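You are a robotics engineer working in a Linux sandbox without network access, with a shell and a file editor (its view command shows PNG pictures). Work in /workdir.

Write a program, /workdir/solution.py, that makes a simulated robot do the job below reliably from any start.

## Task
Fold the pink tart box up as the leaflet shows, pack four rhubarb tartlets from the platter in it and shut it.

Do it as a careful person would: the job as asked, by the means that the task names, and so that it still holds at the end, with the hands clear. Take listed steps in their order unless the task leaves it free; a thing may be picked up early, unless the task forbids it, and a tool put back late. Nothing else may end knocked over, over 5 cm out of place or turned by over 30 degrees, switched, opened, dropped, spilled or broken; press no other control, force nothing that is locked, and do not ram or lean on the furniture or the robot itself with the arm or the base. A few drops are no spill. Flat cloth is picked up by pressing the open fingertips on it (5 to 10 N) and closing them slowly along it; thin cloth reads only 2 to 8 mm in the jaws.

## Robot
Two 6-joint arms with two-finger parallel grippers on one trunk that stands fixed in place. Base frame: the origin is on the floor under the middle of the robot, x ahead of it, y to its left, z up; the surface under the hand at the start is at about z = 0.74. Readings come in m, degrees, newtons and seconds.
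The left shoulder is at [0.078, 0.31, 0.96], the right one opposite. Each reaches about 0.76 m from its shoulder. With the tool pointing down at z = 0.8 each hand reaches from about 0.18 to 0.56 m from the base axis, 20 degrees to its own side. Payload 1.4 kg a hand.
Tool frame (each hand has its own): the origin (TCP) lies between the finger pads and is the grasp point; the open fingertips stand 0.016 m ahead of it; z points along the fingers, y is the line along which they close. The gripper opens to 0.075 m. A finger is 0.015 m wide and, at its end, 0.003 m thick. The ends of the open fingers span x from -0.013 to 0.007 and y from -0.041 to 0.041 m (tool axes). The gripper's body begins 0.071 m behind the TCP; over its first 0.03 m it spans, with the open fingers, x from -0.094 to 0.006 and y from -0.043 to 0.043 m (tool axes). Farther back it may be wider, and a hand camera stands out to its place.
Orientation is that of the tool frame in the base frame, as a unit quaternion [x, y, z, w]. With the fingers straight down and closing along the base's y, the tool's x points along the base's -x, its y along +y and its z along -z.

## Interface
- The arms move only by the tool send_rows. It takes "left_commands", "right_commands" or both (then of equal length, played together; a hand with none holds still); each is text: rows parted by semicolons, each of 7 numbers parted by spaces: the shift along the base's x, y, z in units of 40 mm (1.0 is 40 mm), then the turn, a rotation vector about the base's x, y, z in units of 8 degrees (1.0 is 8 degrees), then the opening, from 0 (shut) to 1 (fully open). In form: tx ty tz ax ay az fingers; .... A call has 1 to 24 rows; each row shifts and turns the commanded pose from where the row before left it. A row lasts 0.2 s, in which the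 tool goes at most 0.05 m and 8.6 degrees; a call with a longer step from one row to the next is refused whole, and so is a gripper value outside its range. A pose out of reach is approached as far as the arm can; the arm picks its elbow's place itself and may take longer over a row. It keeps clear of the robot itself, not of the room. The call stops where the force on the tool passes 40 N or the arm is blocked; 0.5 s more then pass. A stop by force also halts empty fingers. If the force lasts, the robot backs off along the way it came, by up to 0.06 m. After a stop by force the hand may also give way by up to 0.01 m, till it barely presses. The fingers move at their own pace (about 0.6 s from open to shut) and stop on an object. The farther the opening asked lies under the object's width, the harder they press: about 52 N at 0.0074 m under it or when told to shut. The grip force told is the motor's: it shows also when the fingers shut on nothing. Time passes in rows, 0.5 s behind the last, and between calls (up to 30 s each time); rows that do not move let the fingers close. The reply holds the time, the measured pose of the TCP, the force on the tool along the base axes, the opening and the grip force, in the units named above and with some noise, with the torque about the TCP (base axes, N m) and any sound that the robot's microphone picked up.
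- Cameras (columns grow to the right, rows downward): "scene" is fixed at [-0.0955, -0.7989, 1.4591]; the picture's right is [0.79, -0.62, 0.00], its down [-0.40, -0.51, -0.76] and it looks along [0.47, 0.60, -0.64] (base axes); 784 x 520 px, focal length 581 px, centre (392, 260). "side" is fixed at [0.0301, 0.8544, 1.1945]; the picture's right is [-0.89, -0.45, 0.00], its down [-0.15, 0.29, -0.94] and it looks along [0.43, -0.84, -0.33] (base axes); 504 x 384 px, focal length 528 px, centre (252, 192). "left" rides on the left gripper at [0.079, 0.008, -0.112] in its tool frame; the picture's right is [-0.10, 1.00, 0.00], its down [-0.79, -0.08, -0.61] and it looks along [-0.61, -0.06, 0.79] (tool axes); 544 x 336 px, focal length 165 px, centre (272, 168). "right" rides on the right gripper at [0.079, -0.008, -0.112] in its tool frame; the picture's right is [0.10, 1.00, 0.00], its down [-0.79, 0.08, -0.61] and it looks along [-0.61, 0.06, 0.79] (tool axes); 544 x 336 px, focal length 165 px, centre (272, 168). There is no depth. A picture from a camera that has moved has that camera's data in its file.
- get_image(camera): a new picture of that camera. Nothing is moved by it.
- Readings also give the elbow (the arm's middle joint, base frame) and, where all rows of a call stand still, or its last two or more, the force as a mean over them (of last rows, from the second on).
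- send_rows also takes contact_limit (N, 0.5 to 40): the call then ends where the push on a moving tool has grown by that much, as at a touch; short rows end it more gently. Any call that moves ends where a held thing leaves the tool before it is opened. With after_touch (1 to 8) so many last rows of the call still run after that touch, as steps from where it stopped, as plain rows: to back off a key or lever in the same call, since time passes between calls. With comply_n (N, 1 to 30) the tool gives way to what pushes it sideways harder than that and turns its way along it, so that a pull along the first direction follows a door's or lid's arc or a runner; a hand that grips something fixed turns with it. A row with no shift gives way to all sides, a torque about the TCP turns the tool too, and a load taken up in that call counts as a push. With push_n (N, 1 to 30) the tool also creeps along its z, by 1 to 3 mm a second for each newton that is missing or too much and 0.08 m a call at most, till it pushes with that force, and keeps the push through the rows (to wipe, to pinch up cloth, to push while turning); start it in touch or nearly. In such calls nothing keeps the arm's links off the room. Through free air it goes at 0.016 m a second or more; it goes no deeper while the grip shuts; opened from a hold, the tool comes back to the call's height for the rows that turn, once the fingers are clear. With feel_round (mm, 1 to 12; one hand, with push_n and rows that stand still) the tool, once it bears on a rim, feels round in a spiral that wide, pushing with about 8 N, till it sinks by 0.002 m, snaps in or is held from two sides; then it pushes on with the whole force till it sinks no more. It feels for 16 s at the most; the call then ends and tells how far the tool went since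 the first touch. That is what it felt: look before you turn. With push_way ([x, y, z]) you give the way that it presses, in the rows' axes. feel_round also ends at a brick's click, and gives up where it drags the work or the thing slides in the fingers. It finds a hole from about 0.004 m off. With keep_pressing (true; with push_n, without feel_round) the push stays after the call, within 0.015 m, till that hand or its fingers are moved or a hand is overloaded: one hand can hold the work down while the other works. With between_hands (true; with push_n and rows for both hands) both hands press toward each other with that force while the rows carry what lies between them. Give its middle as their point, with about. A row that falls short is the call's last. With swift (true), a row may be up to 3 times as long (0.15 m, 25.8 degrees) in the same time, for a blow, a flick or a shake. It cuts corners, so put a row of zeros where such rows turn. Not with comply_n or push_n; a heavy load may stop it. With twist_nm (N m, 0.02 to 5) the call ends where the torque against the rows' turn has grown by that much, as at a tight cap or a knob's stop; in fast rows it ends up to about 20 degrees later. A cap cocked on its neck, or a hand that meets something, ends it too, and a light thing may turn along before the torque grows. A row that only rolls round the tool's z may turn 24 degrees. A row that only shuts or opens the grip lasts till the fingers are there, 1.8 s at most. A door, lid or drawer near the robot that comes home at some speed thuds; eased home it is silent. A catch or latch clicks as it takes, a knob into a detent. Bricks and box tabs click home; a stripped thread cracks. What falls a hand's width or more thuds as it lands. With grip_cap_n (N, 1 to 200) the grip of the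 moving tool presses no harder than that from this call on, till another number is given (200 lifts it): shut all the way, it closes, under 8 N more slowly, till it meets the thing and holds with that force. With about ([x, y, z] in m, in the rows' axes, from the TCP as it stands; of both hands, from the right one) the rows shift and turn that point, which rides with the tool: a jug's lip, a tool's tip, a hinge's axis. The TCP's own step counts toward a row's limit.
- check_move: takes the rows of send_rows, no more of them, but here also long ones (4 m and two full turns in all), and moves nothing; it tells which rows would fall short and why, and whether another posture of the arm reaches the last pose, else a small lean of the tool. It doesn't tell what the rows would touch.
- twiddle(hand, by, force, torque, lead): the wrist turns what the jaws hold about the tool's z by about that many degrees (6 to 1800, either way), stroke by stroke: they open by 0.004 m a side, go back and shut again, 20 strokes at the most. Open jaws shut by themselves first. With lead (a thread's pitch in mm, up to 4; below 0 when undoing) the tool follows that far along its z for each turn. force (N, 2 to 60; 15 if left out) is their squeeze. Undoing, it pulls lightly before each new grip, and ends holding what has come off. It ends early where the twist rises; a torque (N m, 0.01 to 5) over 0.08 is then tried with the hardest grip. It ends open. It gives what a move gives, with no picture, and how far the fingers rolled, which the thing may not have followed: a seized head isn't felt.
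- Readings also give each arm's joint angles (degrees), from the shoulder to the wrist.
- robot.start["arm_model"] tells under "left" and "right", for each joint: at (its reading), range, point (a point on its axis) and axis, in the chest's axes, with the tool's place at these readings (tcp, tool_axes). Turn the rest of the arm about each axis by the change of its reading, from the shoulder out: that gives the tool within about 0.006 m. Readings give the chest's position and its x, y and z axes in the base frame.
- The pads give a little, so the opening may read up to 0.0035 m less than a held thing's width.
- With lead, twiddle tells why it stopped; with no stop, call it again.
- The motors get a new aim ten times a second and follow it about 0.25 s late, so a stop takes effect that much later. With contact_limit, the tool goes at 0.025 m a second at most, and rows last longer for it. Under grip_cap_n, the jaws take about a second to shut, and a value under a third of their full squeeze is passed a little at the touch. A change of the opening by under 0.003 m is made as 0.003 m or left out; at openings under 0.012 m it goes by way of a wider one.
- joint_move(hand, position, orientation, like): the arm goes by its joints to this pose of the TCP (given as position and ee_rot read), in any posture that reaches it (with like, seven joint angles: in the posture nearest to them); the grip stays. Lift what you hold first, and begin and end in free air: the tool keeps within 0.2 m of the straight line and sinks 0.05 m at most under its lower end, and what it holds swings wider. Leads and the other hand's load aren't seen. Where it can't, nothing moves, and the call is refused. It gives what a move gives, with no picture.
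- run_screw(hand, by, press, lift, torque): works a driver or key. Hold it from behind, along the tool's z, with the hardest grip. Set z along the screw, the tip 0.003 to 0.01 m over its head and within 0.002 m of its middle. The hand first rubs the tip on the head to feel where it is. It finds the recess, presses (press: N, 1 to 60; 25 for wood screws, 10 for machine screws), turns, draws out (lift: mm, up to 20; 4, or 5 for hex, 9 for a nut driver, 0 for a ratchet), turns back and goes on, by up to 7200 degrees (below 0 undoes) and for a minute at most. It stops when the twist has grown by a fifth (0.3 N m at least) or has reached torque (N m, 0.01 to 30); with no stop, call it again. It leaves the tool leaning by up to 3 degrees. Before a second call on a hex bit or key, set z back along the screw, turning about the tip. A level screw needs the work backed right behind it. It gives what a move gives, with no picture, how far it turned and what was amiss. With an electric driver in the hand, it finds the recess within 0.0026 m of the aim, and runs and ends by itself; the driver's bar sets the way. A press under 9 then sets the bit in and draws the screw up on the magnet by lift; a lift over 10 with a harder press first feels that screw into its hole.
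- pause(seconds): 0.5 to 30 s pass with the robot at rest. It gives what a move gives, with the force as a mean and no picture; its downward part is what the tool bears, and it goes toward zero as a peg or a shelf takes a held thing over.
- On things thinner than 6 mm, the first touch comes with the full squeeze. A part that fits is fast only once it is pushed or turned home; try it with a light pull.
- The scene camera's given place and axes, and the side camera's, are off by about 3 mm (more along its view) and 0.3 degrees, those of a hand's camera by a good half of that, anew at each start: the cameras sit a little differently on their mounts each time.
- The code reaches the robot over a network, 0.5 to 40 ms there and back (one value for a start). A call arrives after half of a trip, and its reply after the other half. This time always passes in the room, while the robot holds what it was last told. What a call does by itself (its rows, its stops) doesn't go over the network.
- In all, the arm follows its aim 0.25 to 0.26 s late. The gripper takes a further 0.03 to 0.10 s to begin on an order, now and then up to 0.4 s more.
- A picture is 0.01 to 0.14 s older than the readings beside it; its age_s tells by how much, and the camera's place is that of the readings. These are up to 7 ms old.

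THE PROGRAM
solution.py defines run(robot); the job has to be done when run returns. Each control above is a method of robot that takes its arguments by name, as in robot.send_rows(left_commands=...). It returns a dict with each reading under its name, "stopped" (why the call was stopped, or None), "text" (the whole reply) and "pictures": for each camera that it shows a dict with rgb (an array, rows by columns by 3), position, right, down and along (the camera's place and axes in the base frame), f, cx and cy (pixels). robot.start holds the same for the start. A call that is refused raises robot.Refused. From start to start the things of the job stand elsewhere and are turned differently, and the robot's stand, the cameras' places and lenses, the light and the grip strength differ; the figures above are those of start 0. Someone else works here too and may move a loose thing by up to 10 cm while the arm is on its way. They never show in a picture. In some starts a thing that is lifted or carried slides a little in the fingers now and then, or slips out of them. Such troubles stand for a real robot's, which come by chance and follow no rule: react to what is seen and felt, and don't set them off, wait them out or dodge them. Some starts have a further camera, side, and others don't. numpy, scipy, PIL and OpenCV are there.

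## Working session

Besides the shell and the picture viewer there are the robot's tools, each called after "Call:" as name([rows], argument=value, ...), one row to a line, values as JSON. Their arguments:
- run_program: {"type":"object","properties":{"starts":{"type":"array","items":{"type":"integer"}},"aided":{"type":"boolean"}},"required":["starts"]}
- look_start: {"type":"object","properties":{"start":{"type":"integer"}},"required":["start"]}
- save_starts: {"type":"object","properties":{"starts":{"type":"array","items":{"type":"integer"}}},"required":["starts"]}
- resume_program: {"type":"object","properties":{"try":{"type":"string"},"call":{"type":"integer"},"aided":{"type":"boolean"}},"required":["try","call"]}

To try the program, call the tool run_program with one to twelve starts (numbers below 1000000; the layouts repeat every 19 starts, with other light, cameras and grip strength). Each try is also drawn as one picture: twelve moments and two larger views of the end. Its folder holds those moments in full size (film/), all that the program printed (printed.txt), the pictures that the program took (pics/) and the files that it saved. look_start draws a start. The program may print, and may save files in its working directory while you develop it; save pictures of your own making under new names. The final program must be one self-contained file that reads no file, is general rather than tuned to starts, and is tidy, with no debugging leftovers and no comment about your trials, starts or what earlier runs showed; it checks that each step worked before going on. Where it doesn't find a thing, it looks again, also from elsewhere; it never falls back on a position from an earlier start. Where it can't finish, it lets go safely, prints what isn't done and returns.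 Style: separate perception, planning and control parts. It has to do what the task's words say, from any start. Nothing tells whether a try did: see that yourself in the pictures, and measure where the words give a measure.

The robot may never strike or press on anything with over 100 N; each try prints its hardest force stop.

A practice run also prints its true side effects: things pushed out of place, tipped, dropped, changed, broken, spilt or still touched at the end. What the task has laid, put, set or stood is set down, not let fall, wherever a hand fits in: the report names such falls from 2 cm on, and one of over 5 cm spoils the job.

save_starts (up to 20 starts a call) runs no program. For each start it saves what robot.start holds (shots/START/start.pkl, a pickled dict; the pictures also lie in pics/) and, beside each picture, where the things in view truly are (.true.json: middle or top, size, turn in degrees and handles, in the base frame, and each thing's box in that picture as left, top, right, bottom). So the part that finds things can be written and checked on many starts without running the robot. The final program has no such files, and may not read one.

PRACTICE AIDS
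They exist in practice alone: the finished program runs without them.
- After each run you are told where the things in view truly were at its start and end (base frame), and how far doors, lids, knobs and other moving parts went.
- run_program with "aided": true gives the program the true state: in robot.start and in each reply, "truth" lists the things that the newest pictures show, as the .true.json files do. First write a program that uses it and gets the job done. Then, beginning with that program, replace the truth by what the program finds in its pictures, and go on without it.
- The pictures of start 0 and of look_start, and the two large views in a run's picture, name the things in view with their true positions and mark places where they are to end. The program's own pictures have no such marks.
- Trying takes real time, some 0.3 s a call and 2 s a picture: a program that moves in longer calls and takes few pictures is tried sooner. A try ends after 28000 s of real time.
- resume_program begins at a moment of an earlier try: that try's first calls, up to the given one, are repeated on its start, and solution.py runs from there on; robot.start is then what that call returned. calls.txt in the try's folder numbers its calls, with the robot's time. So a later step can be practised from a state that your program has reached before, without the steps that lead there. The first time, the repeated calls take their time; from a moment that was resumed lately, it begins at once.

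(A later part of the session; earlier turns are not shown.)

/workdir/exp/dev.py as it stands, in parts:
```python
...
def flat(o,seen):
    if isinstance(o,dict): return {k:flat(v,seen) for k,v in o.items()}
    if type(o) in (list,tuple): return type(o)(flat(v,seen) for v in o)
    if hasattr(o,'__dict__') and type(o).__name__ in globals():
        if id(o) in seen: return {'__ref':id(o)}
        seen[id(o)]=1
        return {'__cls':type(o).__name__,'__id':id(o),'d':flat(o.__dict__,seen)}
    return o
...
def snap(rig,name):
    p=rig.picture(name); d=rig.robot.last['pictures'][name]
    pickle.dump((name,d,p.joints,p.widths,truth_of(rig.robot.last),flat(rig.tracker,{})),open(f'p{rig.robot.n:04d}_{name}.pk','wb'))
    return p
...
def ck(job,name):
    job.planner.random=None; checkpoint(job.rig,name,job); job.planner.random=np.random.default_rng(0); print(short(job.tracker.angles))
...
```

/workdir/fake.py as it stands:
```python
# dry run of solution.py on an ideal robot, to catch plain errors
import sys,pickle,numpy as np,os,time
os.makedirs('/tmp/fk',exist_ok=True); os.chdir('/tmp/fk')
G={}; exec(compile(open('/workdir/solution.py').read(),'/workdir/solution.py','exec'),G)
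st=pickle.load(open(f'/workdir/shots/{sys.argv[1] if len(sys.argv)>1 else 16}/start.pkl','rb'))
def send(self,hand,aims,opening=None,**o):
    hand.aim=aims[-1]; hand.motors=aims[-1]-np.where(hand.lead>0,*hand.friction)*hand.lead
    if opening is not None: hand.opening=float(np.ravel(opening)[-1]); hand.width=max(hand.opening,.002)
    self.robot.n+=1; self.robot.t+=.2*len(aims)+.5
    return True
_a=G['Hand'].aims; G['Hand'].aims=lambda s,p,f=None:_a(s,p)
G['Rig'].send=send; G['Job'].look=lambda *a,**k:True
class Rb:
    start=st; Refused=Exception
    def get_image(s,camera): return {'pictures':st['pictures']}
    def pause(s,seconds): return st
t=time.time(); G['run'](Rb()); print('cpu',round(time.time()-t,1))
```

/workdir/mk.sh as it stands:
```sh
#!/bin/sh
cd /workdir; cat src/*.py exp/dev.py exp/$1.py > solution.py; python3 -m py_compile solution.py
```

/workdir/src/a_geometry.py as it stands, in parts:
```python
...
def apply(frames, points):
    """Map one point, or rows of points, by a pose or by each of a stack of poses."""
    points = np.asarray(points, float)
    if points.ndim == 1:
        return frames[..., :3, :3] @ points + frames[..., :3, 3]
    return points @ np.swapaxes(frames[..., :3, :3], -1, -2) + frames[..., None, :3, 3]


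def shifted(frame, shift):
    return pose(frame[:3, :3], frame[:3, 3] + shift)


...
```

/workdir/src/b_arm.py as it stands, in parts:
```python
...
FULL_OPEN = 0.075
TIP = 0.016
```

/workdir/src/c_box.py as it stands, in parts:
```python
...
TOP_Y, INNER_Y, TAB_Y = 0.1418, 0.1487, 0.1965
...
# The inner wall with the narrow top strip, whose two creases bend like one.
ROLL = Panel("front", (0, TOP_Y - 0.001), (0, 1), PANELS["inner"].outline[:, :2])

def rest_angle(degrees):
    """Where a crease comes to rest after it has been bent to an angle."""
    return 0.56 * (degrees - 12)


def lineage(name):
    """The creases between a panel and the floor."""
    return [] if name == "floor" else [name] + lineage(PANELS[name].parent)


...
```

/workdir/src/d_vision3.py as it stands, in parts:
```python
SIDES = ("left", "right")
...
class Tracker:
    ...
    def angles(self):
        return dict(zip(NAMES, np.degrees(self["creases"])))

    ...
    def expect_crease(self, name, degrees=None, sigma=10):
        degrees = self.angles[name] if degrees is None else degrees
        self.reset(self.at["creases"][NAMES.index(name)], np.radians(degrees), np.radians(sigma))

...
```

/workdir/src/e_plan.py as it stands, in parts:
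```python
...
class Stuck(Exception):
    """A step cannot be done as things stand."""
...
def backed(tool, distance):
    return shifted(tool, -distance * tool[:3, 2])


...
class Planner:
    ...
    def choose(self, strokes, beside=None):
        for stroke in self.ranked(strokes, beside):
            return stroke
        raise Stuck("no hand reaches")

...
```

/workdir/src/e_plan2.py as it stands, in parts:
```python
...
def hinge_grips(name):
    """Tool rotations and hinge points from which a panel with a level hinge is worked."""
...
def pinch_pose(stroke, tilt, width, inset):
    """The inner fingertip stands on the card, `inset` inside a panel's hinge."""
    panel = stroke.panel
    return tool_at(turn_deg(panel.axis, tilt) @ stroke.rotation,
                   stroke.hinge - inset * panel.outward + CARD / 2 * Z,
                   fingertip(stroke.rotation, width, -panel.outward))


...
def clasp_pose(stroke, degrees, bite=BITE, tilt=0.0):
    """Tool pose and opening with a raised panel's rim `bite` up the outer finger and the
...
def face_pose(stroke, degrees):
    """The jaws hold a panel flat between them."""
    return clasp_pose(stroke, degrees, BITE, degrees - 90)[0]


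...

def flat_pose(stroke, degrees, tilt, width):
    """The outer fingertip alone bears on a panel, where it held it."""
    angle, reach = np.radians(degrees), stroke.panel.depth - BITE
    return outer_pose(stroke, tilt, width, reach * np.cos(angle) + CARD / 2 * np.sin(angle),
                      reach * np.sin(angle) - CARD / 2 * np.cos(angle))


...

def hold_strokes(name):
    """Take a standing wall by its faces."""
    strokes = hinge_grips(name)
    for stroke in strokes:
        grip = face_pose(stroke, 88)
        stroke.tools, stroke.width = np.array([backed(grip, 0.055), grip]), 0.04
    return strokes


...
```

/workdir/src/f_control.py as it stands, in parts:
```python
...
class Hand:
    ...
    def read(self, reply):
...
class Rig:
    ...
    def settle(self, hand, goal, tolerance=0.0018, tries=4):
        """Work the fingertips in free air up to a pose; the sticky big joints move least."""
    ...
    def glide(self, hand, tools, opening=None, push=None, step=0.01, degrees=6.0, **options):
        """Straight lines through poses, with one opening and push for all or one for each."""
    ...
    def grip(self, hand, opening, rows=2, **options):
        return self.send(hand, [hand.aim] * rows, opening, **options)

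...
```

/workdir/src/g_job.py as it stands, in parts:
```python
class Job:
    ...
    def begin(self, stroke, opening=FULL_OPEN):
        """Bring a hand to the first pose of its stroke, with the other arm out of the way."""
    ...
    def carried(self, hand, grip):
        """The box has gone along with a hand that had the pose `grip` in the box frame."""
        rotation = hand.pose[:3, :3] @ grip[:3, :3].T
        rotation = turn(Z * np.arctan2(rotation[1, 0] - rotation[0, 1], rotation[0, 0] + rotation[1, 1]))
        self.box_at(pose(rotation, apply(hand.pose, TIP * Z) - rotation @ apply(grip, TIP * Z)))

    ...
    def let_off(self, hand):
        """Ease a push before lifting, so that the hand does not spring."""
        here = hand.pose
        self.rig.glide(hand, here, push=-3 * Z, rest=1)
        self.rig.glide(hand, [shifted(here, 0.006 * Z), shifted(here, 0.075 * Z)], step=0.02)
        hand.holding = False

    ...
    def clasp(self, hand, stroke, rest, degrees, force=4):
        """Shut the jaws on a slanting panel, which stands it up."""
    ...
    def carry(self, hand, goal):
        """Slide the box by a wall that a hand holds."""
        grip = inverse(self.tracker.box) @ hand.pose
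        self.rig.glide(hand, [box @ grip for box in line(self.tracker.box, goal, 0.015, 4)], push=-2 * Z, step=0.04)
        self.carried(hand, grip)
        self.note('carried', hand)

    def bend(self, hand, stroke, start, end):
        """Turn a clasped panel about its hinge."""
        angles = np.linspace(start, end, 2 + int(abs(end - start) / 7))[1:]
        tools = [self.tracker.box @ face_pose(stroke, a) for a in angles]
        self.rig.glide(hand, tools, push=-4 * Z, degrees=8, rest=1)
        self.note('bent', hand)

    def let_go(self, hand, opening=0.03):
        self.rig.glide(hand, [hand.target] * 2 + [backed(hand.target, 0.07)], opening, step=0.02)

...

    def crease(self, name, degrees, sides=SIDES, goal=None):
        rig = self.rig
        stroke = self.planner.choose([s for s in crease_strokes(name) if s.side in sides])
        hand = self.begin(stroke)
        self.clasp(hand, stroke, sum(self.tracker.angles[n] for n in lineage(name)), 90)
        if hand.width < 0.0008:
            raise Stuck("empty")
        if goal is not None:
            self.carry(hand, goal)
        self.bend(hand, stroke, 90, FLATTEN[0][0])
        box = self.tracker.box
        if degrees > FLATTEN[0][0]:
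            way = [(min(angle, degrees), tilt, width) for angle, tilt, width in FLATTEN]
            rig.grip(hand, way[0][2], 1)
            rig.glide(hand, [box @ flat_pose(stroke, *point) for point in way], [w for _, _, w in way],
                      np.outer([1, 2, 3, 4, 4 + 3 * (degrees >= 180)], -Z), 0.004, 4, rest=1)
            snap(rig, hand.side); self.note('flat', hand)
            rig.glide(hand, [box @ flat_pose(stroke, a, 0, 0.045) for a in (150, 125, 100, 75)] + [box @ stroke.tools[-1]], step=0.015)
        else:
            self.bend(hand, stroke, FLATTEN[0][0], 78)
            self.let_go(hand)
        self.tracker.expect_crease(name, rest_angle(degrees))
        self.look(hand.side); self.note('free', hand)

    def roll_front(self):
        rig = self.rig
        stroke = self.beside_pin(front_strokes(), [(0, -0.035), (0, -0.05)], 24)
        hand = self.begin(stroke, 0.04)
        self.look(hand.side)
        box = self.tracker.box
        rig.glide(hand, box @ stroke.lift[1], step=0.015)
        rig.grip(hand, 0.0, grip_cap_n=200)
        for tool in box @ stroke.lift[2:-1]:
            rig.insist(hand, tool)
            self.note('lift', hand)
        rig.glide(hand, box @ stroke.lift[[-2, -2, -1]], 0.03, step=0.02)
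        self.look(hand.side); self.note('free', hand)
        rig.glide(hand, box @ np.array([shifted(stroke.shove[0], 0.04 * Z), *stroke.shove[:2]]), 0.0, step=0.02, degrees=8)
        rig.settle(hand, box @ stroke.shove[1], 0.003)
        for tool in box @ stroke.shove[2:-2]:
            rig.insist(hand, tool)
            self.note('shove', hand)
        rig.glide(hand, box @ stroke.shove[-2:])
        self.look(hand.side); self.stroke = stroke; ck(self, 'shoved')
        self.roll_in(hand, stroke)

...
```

Call:
resume_program(try="runs/031_start16", call=106, aided=true)

```text
start 16: the program ran to its end; ended at 340 s after 66 calls; force stops 0; side effects: none; picture: runs/038_start16/film.png
truly, at the start (base frame, m): pink tart box middle [0.365, -0.046, 0.741], turned -169.0 degrees; rhubarb tartlet middle [0.386, 0.232, 0.76], turned -79.0 degrees; pink tart box inside top [0.365, -0.047, 0.743], turned -169.0 degrees; rhubarb tartlet middle [0.37, 0.319, 0.76], turned -42.0 degrees; rhubarb tartlet middle [0.294, 0.215, 0.76], turned -5.0 degrees; rhubarb tartlet middle [0.278, 0.302, 0.76], turned 32.0 degrees; pink tart box right front ear middle [0.233, 0.049, 0.741], turned to -0.0 degrees (shut 90.0, open 0.0); pink tart box front wall middle [0.343, 0.069, 0.741], turned to -0.0 degrees (shut 90.0, open 0.0); pink tart box wall top middle [0.338, 0.097, 0.741], turned to -0.0 degrees (shut 90.0, open 0.0); pink tart box inner wall middle [0.333, 0.124, 0.741], turned to 0.0 degrees (shut 90.0, open 0.0); pink tart box right side middle [0.255, -0.066, 0.741], turned to 0.0 degrees (shut 90.0, open 0.0); platter middle [0.332, 0.267, 0.744], turned 101.0 degrees; pink tart box left front ear middle [0.453, 0.09, 0.741], turned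 to -0.0 degrees (shut 90.0, open 0.0); pink tart box left side middle [0.474, -0.025, 0.741], turned to 0.0 degrees (shut 90.0, open 0.0); pink tart box right back ear middle [0.276, -0.18, 0.741], turned to 0.0 degrees (shut 90.0, open 0.0); pink tart box back wall middle [0.386, -0.161, 0.741], turned to -0.0 degrees (shut 90.0, open 0.0)
truly, at the end (base frame, m): pink tart box middle [0.355, -0.22, 0.742], turned 169.0 degrees; rhubarb tartlet middle [0.386, 0.232, 0.76], turned -79.0 degrees; pink tart box inside top [0.355, -0.222, 0.743], turned 169.0 degrees; rhubarb tartlet middle [0.37, 0.319, 0.76], turned -42.0 degrees; rhubarb tartlet middle [0.294, 0.215, 0.76], turned -5.0 degrees; rhubarb tartlet middle [0.278, 0.302, 0.76], turned 32.0 degrees; pink tart box inner wall middle [0.387, -0.063, 0.764], turned to 59.1 degrees (shut 90.0, open 0.0); pink tart box wall top middle [0.384, -0.078, 0.742], turned to 2.2 degrees (shut 90.0, open 0.0); pink tart box front wall middle [0.378, -0.106, 0.742], turned to 0.4 degrees (shut 90.0, open 0.0); pink tart box right front ear middle [0.284, -0.086, 0.765], turned to -1.1 degrees (shut 90.0, open 0.0); pink tart box left front ear middle [0.471, -0.124, 0.765], turned to -0.9 degrees (shut 90.0, open 0.0); pink tart box right side middle [0.261, -0.202, 0.765], turned to 69.3 degrees (shut 90.0, open 0.0); pink tart box left side middle [0.448, -0.239, 0.765], turned to 71.2 degrees (shut 90.0, open 0.0); platter middle [0.332, 0.267, 0.744], turned 101.0 degrees; pink tart box back wall middle [0.332, -0.335, 0.742], turned to 0.0 degrees (shut 90.0, open 0.0); pink tart box right back ear middle [0.238, -0.315, 0.765], turned to -1.1 degrees (shut 90.0, open 0.0)
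truly, parts that move: pink tart box right front ear turns from 90 (shut) to 0 (open) degrees: -0 at the start, -1.2 to -0 on the way, -1.1 at the end; pink tart box front wall turns from 90 (shut) to 0 (open) degrees: -0 at the start, -0.1 to 1 on the way, 0.4 at the end; pink tart box wall top turns from 90 (shut) to 0 (open) degrees: -0 at the start, -0 to 11.9 on the way, 2.2 at the end; pink tart box inner wall turns from 90 (shut) to 0 (open) degrees: 0 at the start, -0.3 to 116.3 on the way, 59.1 at the end; pink tart box right side turns from 90 (shut) to 0 (open) degrees: 0 at the start, 0 to 127.8 on the way, 69.3 at the end; pink tart box left front ear turns from 90 (shut) to 0 (open) degrees: -0 at the start, -0.9 to -0 on the way, -0.9 at the end; pink tart box left side turns from 90 (shut) to 0 (open) degrees: 0 at the start, 0 to 126.8 on the way, 71.2 at the end; pink tart box right back ear turns from 90 (shut) to 0 (open) degrees: 0 at the start, -1.2 to 0 on the way, -1.1 at the end
near
109 clasped -89,27,20 t0.4 w2.0 F-2,-1,1 g59 b-2,-3,0 N=90
110 bent -73,29,16 t37.9 w2.0 F-3,0,3 g59 b0,-3,0 N=128
113 flat -43,33,2 t1.1 w44.4 F0,1,6 g0 b43,-8,-5 N=70
L0.8 115 free -116,29,96 t-1.1 w44.7 F0,0,-1 g0 b-1,-1,1
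far
119 clasped 85,-4,17 t-0.7 w2.0 F3,0,0 g59 b-2,-1,1 F=89
120 bent 63,-2,12 t36.3 w2.0 F-2,-1,8 g59 b-12,1,1 F=127
123 flat 43,-1,1 t1.2 w45.2 F-1,-1,9 g0 b-49,0,2 F=72
L0.2 125 free 119,-5,93 t0.2 w45.2 F0,0,-1 g0 b-3,-3,0
near wing
128 clasped -85,-246,11 t-0.2 w2.0 F-2,2,2 g58 b-6,1,1 NW=90 flap=75
   ! 129 stopped stopped in row 8 (right hand): the arm was blocked; the commanded pose is now the measured one
129 bent -53,-258,16 t-32.6 w2.6 F-1,2,5 g59 b16,-9,2 tilt2 NW=119
132 flat -50,-253,1 t-2.0 w44.9 F1,-2,1 g0 b29,11,3 NW=70 flap=58
L0.6 134 free -109,-260,84 t-0.5 w44.9 F0,1,-2 g0 b-1,-1,1
far wing
137 clasped 83,-229,8 t-0.4 w2.0 F4,-1,1 g60 b2,-1,0 FW=90
138 bent 68,-228,5 t36.4 w2.0 F1,-1,6 g59 b-6,0,0 FW=127
141 flat 52,-232,1 t1.5 w44.7 F0,0,4 g0 b-20,4,-6 FW=71
L0.3 143 free 106,-227,81 t-0.3 w44.7 F0,0,-1 g0 b-3,-3,0
flap
146 clasped -1,-317,8 t-0.2 w2.0 F2,-2,0 g59 b-3,-3,0 flap=89
147 bent -2,-300,4 t-36.0 w2.0 F0,1,3 g59 b-4,9,0 flap=126
150 flat 2,-283,0 t-1.6 w45.2 F-2,-2,9 g0 b-3,34,0 flap=75
L0.6 152 free 3,-332,84 t-0.2 w45.5 F0,0,-1 g0 b-1,-1,0
CHECKPOINT flat call 152 t 303.0
N=69 F=71 flap=76 NF=-1 NB=-1 FF=-1 FB=-1 NW=70 FW=70
L0.7 157 down 0,166,-1 t-2.6 w74.8 F-2,-2,25 g0 b-1,-1,0
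158 shut 1,165,-2 t-2.9 w58.6 F0,4,26 g16 b-2,2,0
159 tilted -5,150,12 t43.4 w54.2 F0,4,26 g0 b-2,2,0 in=10
162 clasped 3,148,42 t-3.1 w2.0 F3,1,5 g59 b-3,-7,-1 in=72 top=12
L0.5 N=69 F=71 in=25 flap=76 NF=-1 NB=-1 FF=-1 FB=-1 NW=70 FW=70
168 clasped 1,141,27 t-0.2 w2.0 F2,2,1 g59 b-2,-9,0 in=77
169 bent -1,119,20 t37.0 w2.0 F-1,0,6 g59 b-2,-14,0 in=116
170 bent 0,140,25 t-13.2 w2.0 F-3,-2,4 g59 b-2,-14,0 in=74 top=2
L0.6 172 free 1,173,93 t-11.9 w29.9 F-3,-2,0 g0 b0,-2,1 in=59
CHECKPOINT inner call 172 t 339.6
N=69 F=71 top=2 in=59 flap=76 NF=-1 NB=-1 FF=-1 FB=-1 NW=70 FW=70
```

```bash
cd /workdir
python3 - <<'E'
s=open('src/e_plan2.py').read()
a=s.index('def flat_pose'); b=s.index('def hold_strokes')
s=s[:a]+'''PLOUGH_TILT, PLOUGH_PUSH = 15, 18


def plough_pose(stroke, width):
    """The inner fingertip holds the card just beyond where a panel comes to lie flat."""
    return pinch_pose(stroke, PLOUGH_TILT, width, stroke.panel.depth + 0.006)


def plough_width(panel, degrees):
    """The opening at which the outer fingertip holds a panel at an angle."""
    left, tilt = np.radians([180 - degrees, PLOUGH_TILT])
    return (panel.depth + 0.006) * np.sin(left) / np.sin(left + tilt)


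def crease_strokes(name, degrees, flatten):
    """Clasp a raised panel, bend it past upright and then, perhaps, lay it flat."""
    strokes = hinge_grips(name)
    for stroke in strokes:
        down, back = clasp_pose(stroke, 35)[0], face_pose(stroke, 78)
        tools = [shifted(down, 0.07 * Z), down, face_pose(stroke, degrees), backed(back, 0.06)]
        stroke.tools = np.array(tools + [plough_pose(stroke, w) for w in (FULL_OPEN, 0.02) if flatten])
        count = len(stroke.tools)
        stroke.width = np.array([FULL_OPEN, FULL_OPEN, 0, 0.03, FULL_OPEN, 0.02][:count])
        stroke.push = np.array([0, 0, 0, 0, PLOUGH_PUSH, PLOUGH_PUSH][:count])
    return strokes


'''+s[b:]
open('src/e_plan2.py','w').write(s)
s=open('src/g_job.py').read()
a=s.index('    def crease('); b=s.index('    def roll_front')
s=s[:a]+'''    def plough(self, hand, stroke, degrees):
        """Lay a standing panel flat by closing the jaws while one finger holds the card down."""
        rig, box = self.rig, self.tracker.box
        first = plough_pose(stroke, FULL_OPEN)
        before = box @ shifted(first, 0.012 * stroke.panel.outward + 0.013 * Z)
        rig.grip(hand, FULL_OPEN)
        rig.glide(hand, before, degrees=8)
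        rig.settle(hand, before, 0.0025)
        rig.glide(hand, box @ shifted(first, -0.002 * Z), step=0.006)
        rig.glide(hand, [hand.pose] * 2, push=np.outer([0.6, 1], -PLOUGH_PUSH * Z))
        self.note('planted', hand)
        box = shifted(box, apply(hand.pose, TIP * Z) - apply(box @ first, TIP * Z))
        widths = np.linspace(FULL_OPEN, plough_width(stroke.panel, degrees), 9)
        for way in (widths[1:], widths[-3::-2]):
            rig.glide(hand, [box @ plough_pose(stroke, w) for w in way], way, -PLOUGH_PUSH * Z, rest=1)
            snap(rig, hand.side); self.note('ploughed', hand)
        self.let_off(hand)

    def crease(self, name, degrees, flat=None, sides=SIDES, goal=None):
        stroke = self.planner.choose([s for s in crease_strokes(name, degrees, flat) if s.side in sides])
        hand = self.begin(stroke)
        self.clasp(hand, stroke, sum(self.tracker.angles[n] for n in lineage(name)), 90, 2)
        if hand.width < 0.0008:
            raise Stuck("empty")
        if goal is not None:
            self.carry(hand, goal)
        self.bend(hand, stroke, 90, degrees)
        self.bend(hand, stroke, degrees, 78)
        self.carried(hand, face_pose(stroke, 78))
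        if flat:
            self.plough(hand, stroke, flat)
        else:
            self.let_go(hand)
        self.tracker.expect_crease(name, rest_angle(flat or degrees))
        self.look(hand.side); self.note('free', hand)

'''+s[b:]
open('src/g_job.py','w').write(s)
s=open('src/c_box.py').read()
s=s.replace("(0, TOP_Y - 0.001)","(0, TOP_Y + 0.002)")
open('src/c_box.py','w').write(s)
E
cat > exp/e16.py <<'E'
def run(robot):
    job=back(robot,'031_start16/flap')
    for n,a,f in (('near',122,174),('far',122,174),('near wing',108,168),('far wing',108,168),('flap',108,174)):
        print(n); job.crease(n,a,f)
    ck(job,'flat')
E
./mk.sh e16 && python3 fake.py | tail -3
```

```text
CHECKPOINT flat call 181 t 114.1
N=91 F=91 fr=1 flap=91 NF=-1 NB=-1 FF=-1 FB=-1 NW=87 FW=87
cpu 1.4
```

Call:
resume_program(try="runs/031_start16", call=106, aided=true)

```text
start 16: the program ran to its end; ended at 343 s after 86 calls; force stops 0; side effects: none; picture: runs/039_start16/film.png
truly, at the start (base frame, m): pink tart box middle [0.365, -0.046, 0.741], turned -169.0 degrees; rhubarb tartlet middle [0.386, 0.232, 0.76], turned -79.0 degrees; pink tart box inside top [0.365, -0.047, 0.743], turned -169.0 degrees; rhubarb tartlet middle [0.37, 0.319, 0.76], turned -42.0 degrees; rhubarb tartlet middle [0.294, 0.215, 0.76], turned -5.0 degrees; rhubarb tartlet middle [0.278, 0.302, 0.76], turned 32.0 degrees; pink tart box right front ear middle [0.233, 0.049, 0.741], turned to -0.0 degrees (shut 90.0, open 0.0); pink tart box front wall middle [0.343, 0.069, 0.741], turned to -0.0 degrees (shut 90.0, open 0.0); pink tart box wall top middle [0.338, 0.097, 0.741], turned to -0.0 degrees (shut 90.0, open 0.0); pink tart box inner wall middle [0.333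, 0.124, 0.741], turned to 0.0 degrees (shut 90.0, open 0.0); pink tart box right side middle [0.255, -0.066, 0.741], turned to 0.0 degrees (shut 90.0, open 0.0); platter middle [0.332, 0.267, 0.744], turned 101.0 degrees; pink tart box left front ear middle [0.453, 0.09, 0.741], turned to -0.0 degrees (shut 90.0, open 0.0); pink tart box left side middle [0.474, -0.025, 0.741], turned to 0.0 degrees (shut 90.0, open 0.0); pink tart box right back ear middle [0.276, -0.18, 0.741], turned to 0.0 degrees (shut 90.0, open 0.0); pink tart box back wall middle [0.386, -0.161, 0.741], turned to -0.0 degrees (shut 90.0, open 0.0)
truly, at the end (base frame, m): pink tart box middle [0.335, -0.189, 0.742], turned 178.0 degrees; rhubarb tartlet middle [0.386, 0.232, 0.76], turned -79.0 degrees; pink tart box inside top [0.335, -0.191, 0.743], turned 178.0 degrees; rhubarb tartlet middle [0.37, 0.319, 0.76], turned -42.0 degrees; rhubarb tartlet middle [0.294, 0.215, 0.76], turned -5.0 degrees; rhubarb tartlet middle [0.278, 0.302, 0.76], turned 32.0 degrees; pink tart box lid flap middle [0.323, -0.508, 0.761], turned to 75.8 degrees (shut 90.0, open 0.0); pink tart box lid middle [0.327, -0.417, 0.741], turned to 0.0 degrees (shut 90.0, open 0.0); pink tart box left lid wing middle [0.415, -0.424, 0.76], turned to 70.1 degrees (shut 90.0, open 0.0); pink tart box right lid wing middle [0.238, -0.417, 0.76], turned to 69.9 degrees (shut 90.0, open 0.0); platter middle [0.332, 0.267, 0.744], turned 101.0 degrees; pink tart box back wall middle [0.331, -0.306, 0.741], turned to 0.0 degrees (shut 90.0, open 0.0); pink tart box left back ear middle [0.426, -0.309, 0.765], turned to -0.9 degrees (shut 90.0, open 0.0); pink tart box right back ear middle [0.235, -0.302, 0.765], turned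 to -1.1 degrees (shut 90.0, open 0.0); pink tart box left side middle [0.43, -0.192, 0.765], turned to 71.3 degrees (shut 90.0, open 0.0); pink tart box right side middle [0.24, -0.185, 0.765], turned to 68.8 degrees (shut 90.0, open 0.0)
truly, parts that move: pink tart box right front ear turns from 90 (shut) to 0 (open) degrees: -0 at the start, -1.2 to -0 on the way, -1 at the end; pink tart box front wall turns from 90 (shut) to 0 (open) degrees: -0 at the start, -0 to 0.6 on the way, 0.4 at the end; pink tart box wall top turns from 90 (shut) to 0 (open) degrees: -0 at the start, -0 to -0 on the way, -0 at the end; pink tart box inner wall turns from 90 (shut) to 0 (open) degrees: 0 at the start, 0 to 0 on the way, -0 at the end; pink tart box right side turns from 90 (shut) to 0 (open) degrees: 0 at the start, 0 to 121.1 on the way, 68.8 at the end; pink tart box left front ear turns from 90 (shut) to 0 (open) degrees: -0 at the start, -0.9 to -0 on the way, -0.9 at the end; pink tart box left side turns from 90 (shut) to 0 (open) degrees: 0 at the start, 0 to 121.1 on the way, 71.3 at the end; pink tart box right back ear turns from 90 (shut) to 0 (open) degrees: 0 at the start, -1.2 to 0 on the way, -1.1 at the end
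near
109 clasped -88,-13,24 t-0.2 w2.0 F-2,-1,1 g59 b-1,-4,0 N=89
110 bent -72,-10,20 t31.3 w2.0 F-2,0,3 g59 b2,-3,-1 N=121
111 bent -96,-7,25 t-10.7 w2.0 F2,1,0 g59 b-6,4,1 tilt2 N=79 bk=2
116 planted -72,-4,12 t15.7 w74.8 F-1,0,16 g0 b3,-1,0 N=70 bk=0
118 ploughed -61,2,4 t17.1 w16.8 F-4,1,18 g2 b15,0,-1 N=107
120 ploughed -87,1,13 t19.2 w74.2 F-1,2,20 g0 b15,0,-1 N=70
L0.7 123 free -101,-1,89 t18.6 w74.8 F-1,0,-1 g0 b-1,0,1
far
127 clasped 87,11,25 t-0.2 w2.0 F4,1,0 g59 b0,1,0 F=90
128 bent 68,9,21 t30.7 w2.0 F1,-2,1 g59 b-5,0,-1 F=121
129 bent 91,12,25 t-11.6 w2.0 F-3,0,2 g59 b-1,0,1 F=79
135 planted 69,4,11 t15.5 w74.2 F2,1,16 g0 b-2,-1,1 F=73
137 ploughed 54,-2,1 t17.0 w16.8 F5,0,14 g1 b-17,-5,2 F=110
139 ploughed 81,-2,12 t17.6 w74.2 F1,0,15 g0 b-20,-5,2 F=72
L0.4 142 free 100,-2,88 t18.2 w74.8 F0,0,-1 g0 b-2,-4,1
near wing
145 clasped -86,-257,12 t-0.8 w2.0 F-1,2,1 g59 b-8,-3,1 NW=91 flap=75
146 bent -76,-258,11 t-17.6 w2.0 F-3,0,3 g59 b-2,-4,1 NW=107
147 bent -90,-258,13 t10.6 w2.0 F1,-1,-1 g59 b-9,-5,0 NW=79
153 planted -73,-259,10 t-14.8 w74.2 F-1,0,14 g0 b-3,-4,0 NW=70
155 ploughed -58,-262,3 t-16.0 w21.5 F-4,0,18 g0 b-1,-3,3 NW=106
157 ploughed -82,-262,11 t-17.5 w73.7 F0,-2,20 g0 b-1,-3,3 NW=70
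L0.7 160 free -93,-256,86 t-17.4 w74.5 F-1,0,-1 g0 b-4,0,1
far wing
163 clasped 85,-238,13 t0.3 w2.0 F3,-1,0 g59 b0,1,0 FW=90
164 bent 69,-237,13 t16.6 w2.0 F1,0,4 g59 b-8,2,0 FW=107
165 bent 80,-238,13 t-13.0 w2.0 F-4,0,2 g59 b-9,1,1 FW=77
169 planted 73,-233,11 t15.0 w74.5 F2,0,16 g0 b-1,0,1 FW=70
171 ploughed 53,-231,2 t15.1 w21.2 F4,0,16 g1 b-4,1,-1 FW=107
173 ploughed 79,-233,12 t17.1 w73.9 F1,0,16 g0 b-5,1,-1 FW=70
L0.5 176 free 90,-228,88 t17.7 w74.5 F0,0,-1 g0 b-8,2,2
flap
179 clasped 3,-316,15 t-0.0 w2.0 F1,-2,1 g59 b-5,-3,1 flap=90
180 bent 0,-308,14 t-17.2 w2.0 F1,-1,2 g59 b-2,1,-1 flap=107
181 bent 1,-315,15 t12.8 w2.0 F-2,2,4 g59 b-4,3,0 flap=77
185 planted 3,-305,10 t-14.9 w74.5 F0,-1,16 g0 b-6,0,1 flap=75
   ! 186 stopped stopped in row 9 (right hand): the held thing left the tool; the commanded pose is now the measured one
187 ploughed 4,-295,7 t-18.6 w12.2 F-1,0,0 g0 b-4,14,1 flap=103
189 ploughed 7,-311,10 t-16.3 w73.7 F-2,-2,18 g0 b-5,29,1 flap=76
L0.6 192 free 5,-343,86 t-16.5 w74.5 F0,0,-1 g0 b-3,-1,0
CHECKPOINT flat call 192 t 343.3
N=69 F=71 flap=76 NF=-1 NB=-1 FF=-1 FB=-1 NW=70 FW=70
```

```bash
cd /workdir; ls; wc -l src/*.py exp/dev.py; cat mk.sh
```

```text
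__pycache__
cal16.pkl
exp
fake.py
fits.pkl
lib.py
mk.sh
pics
runs
shots
show.py
solution.py
src
start0
t1.py
t10.py
t11.py
t12.py
t13.py
t14.py
t15.py
t16.py
t2.py
t3.py
t4.py
t5.py
t6.py
t7.py
t8.py
t9.py
t_dim.py
t_kin.py
true_poses.pkl
v
vp.py
   82 src/a_geometry.py
  129 src/b_arm.py
   95 src/c_box.py
   54 src/d_vision.py
   79 src/d_vision2.py
  170 src/d_vision3.py
  209 src/e_plan.py
  148 src/e_plan2.py
  193 src/f_control.py
  257 src/g_job.py
   99 exp/dev.py
 1515 total
#!/bin/sh
cd /workdir; cat src/*.py exp/dev.py exp/$1.py > solution.py; python3 -m py_compile solution.py
```

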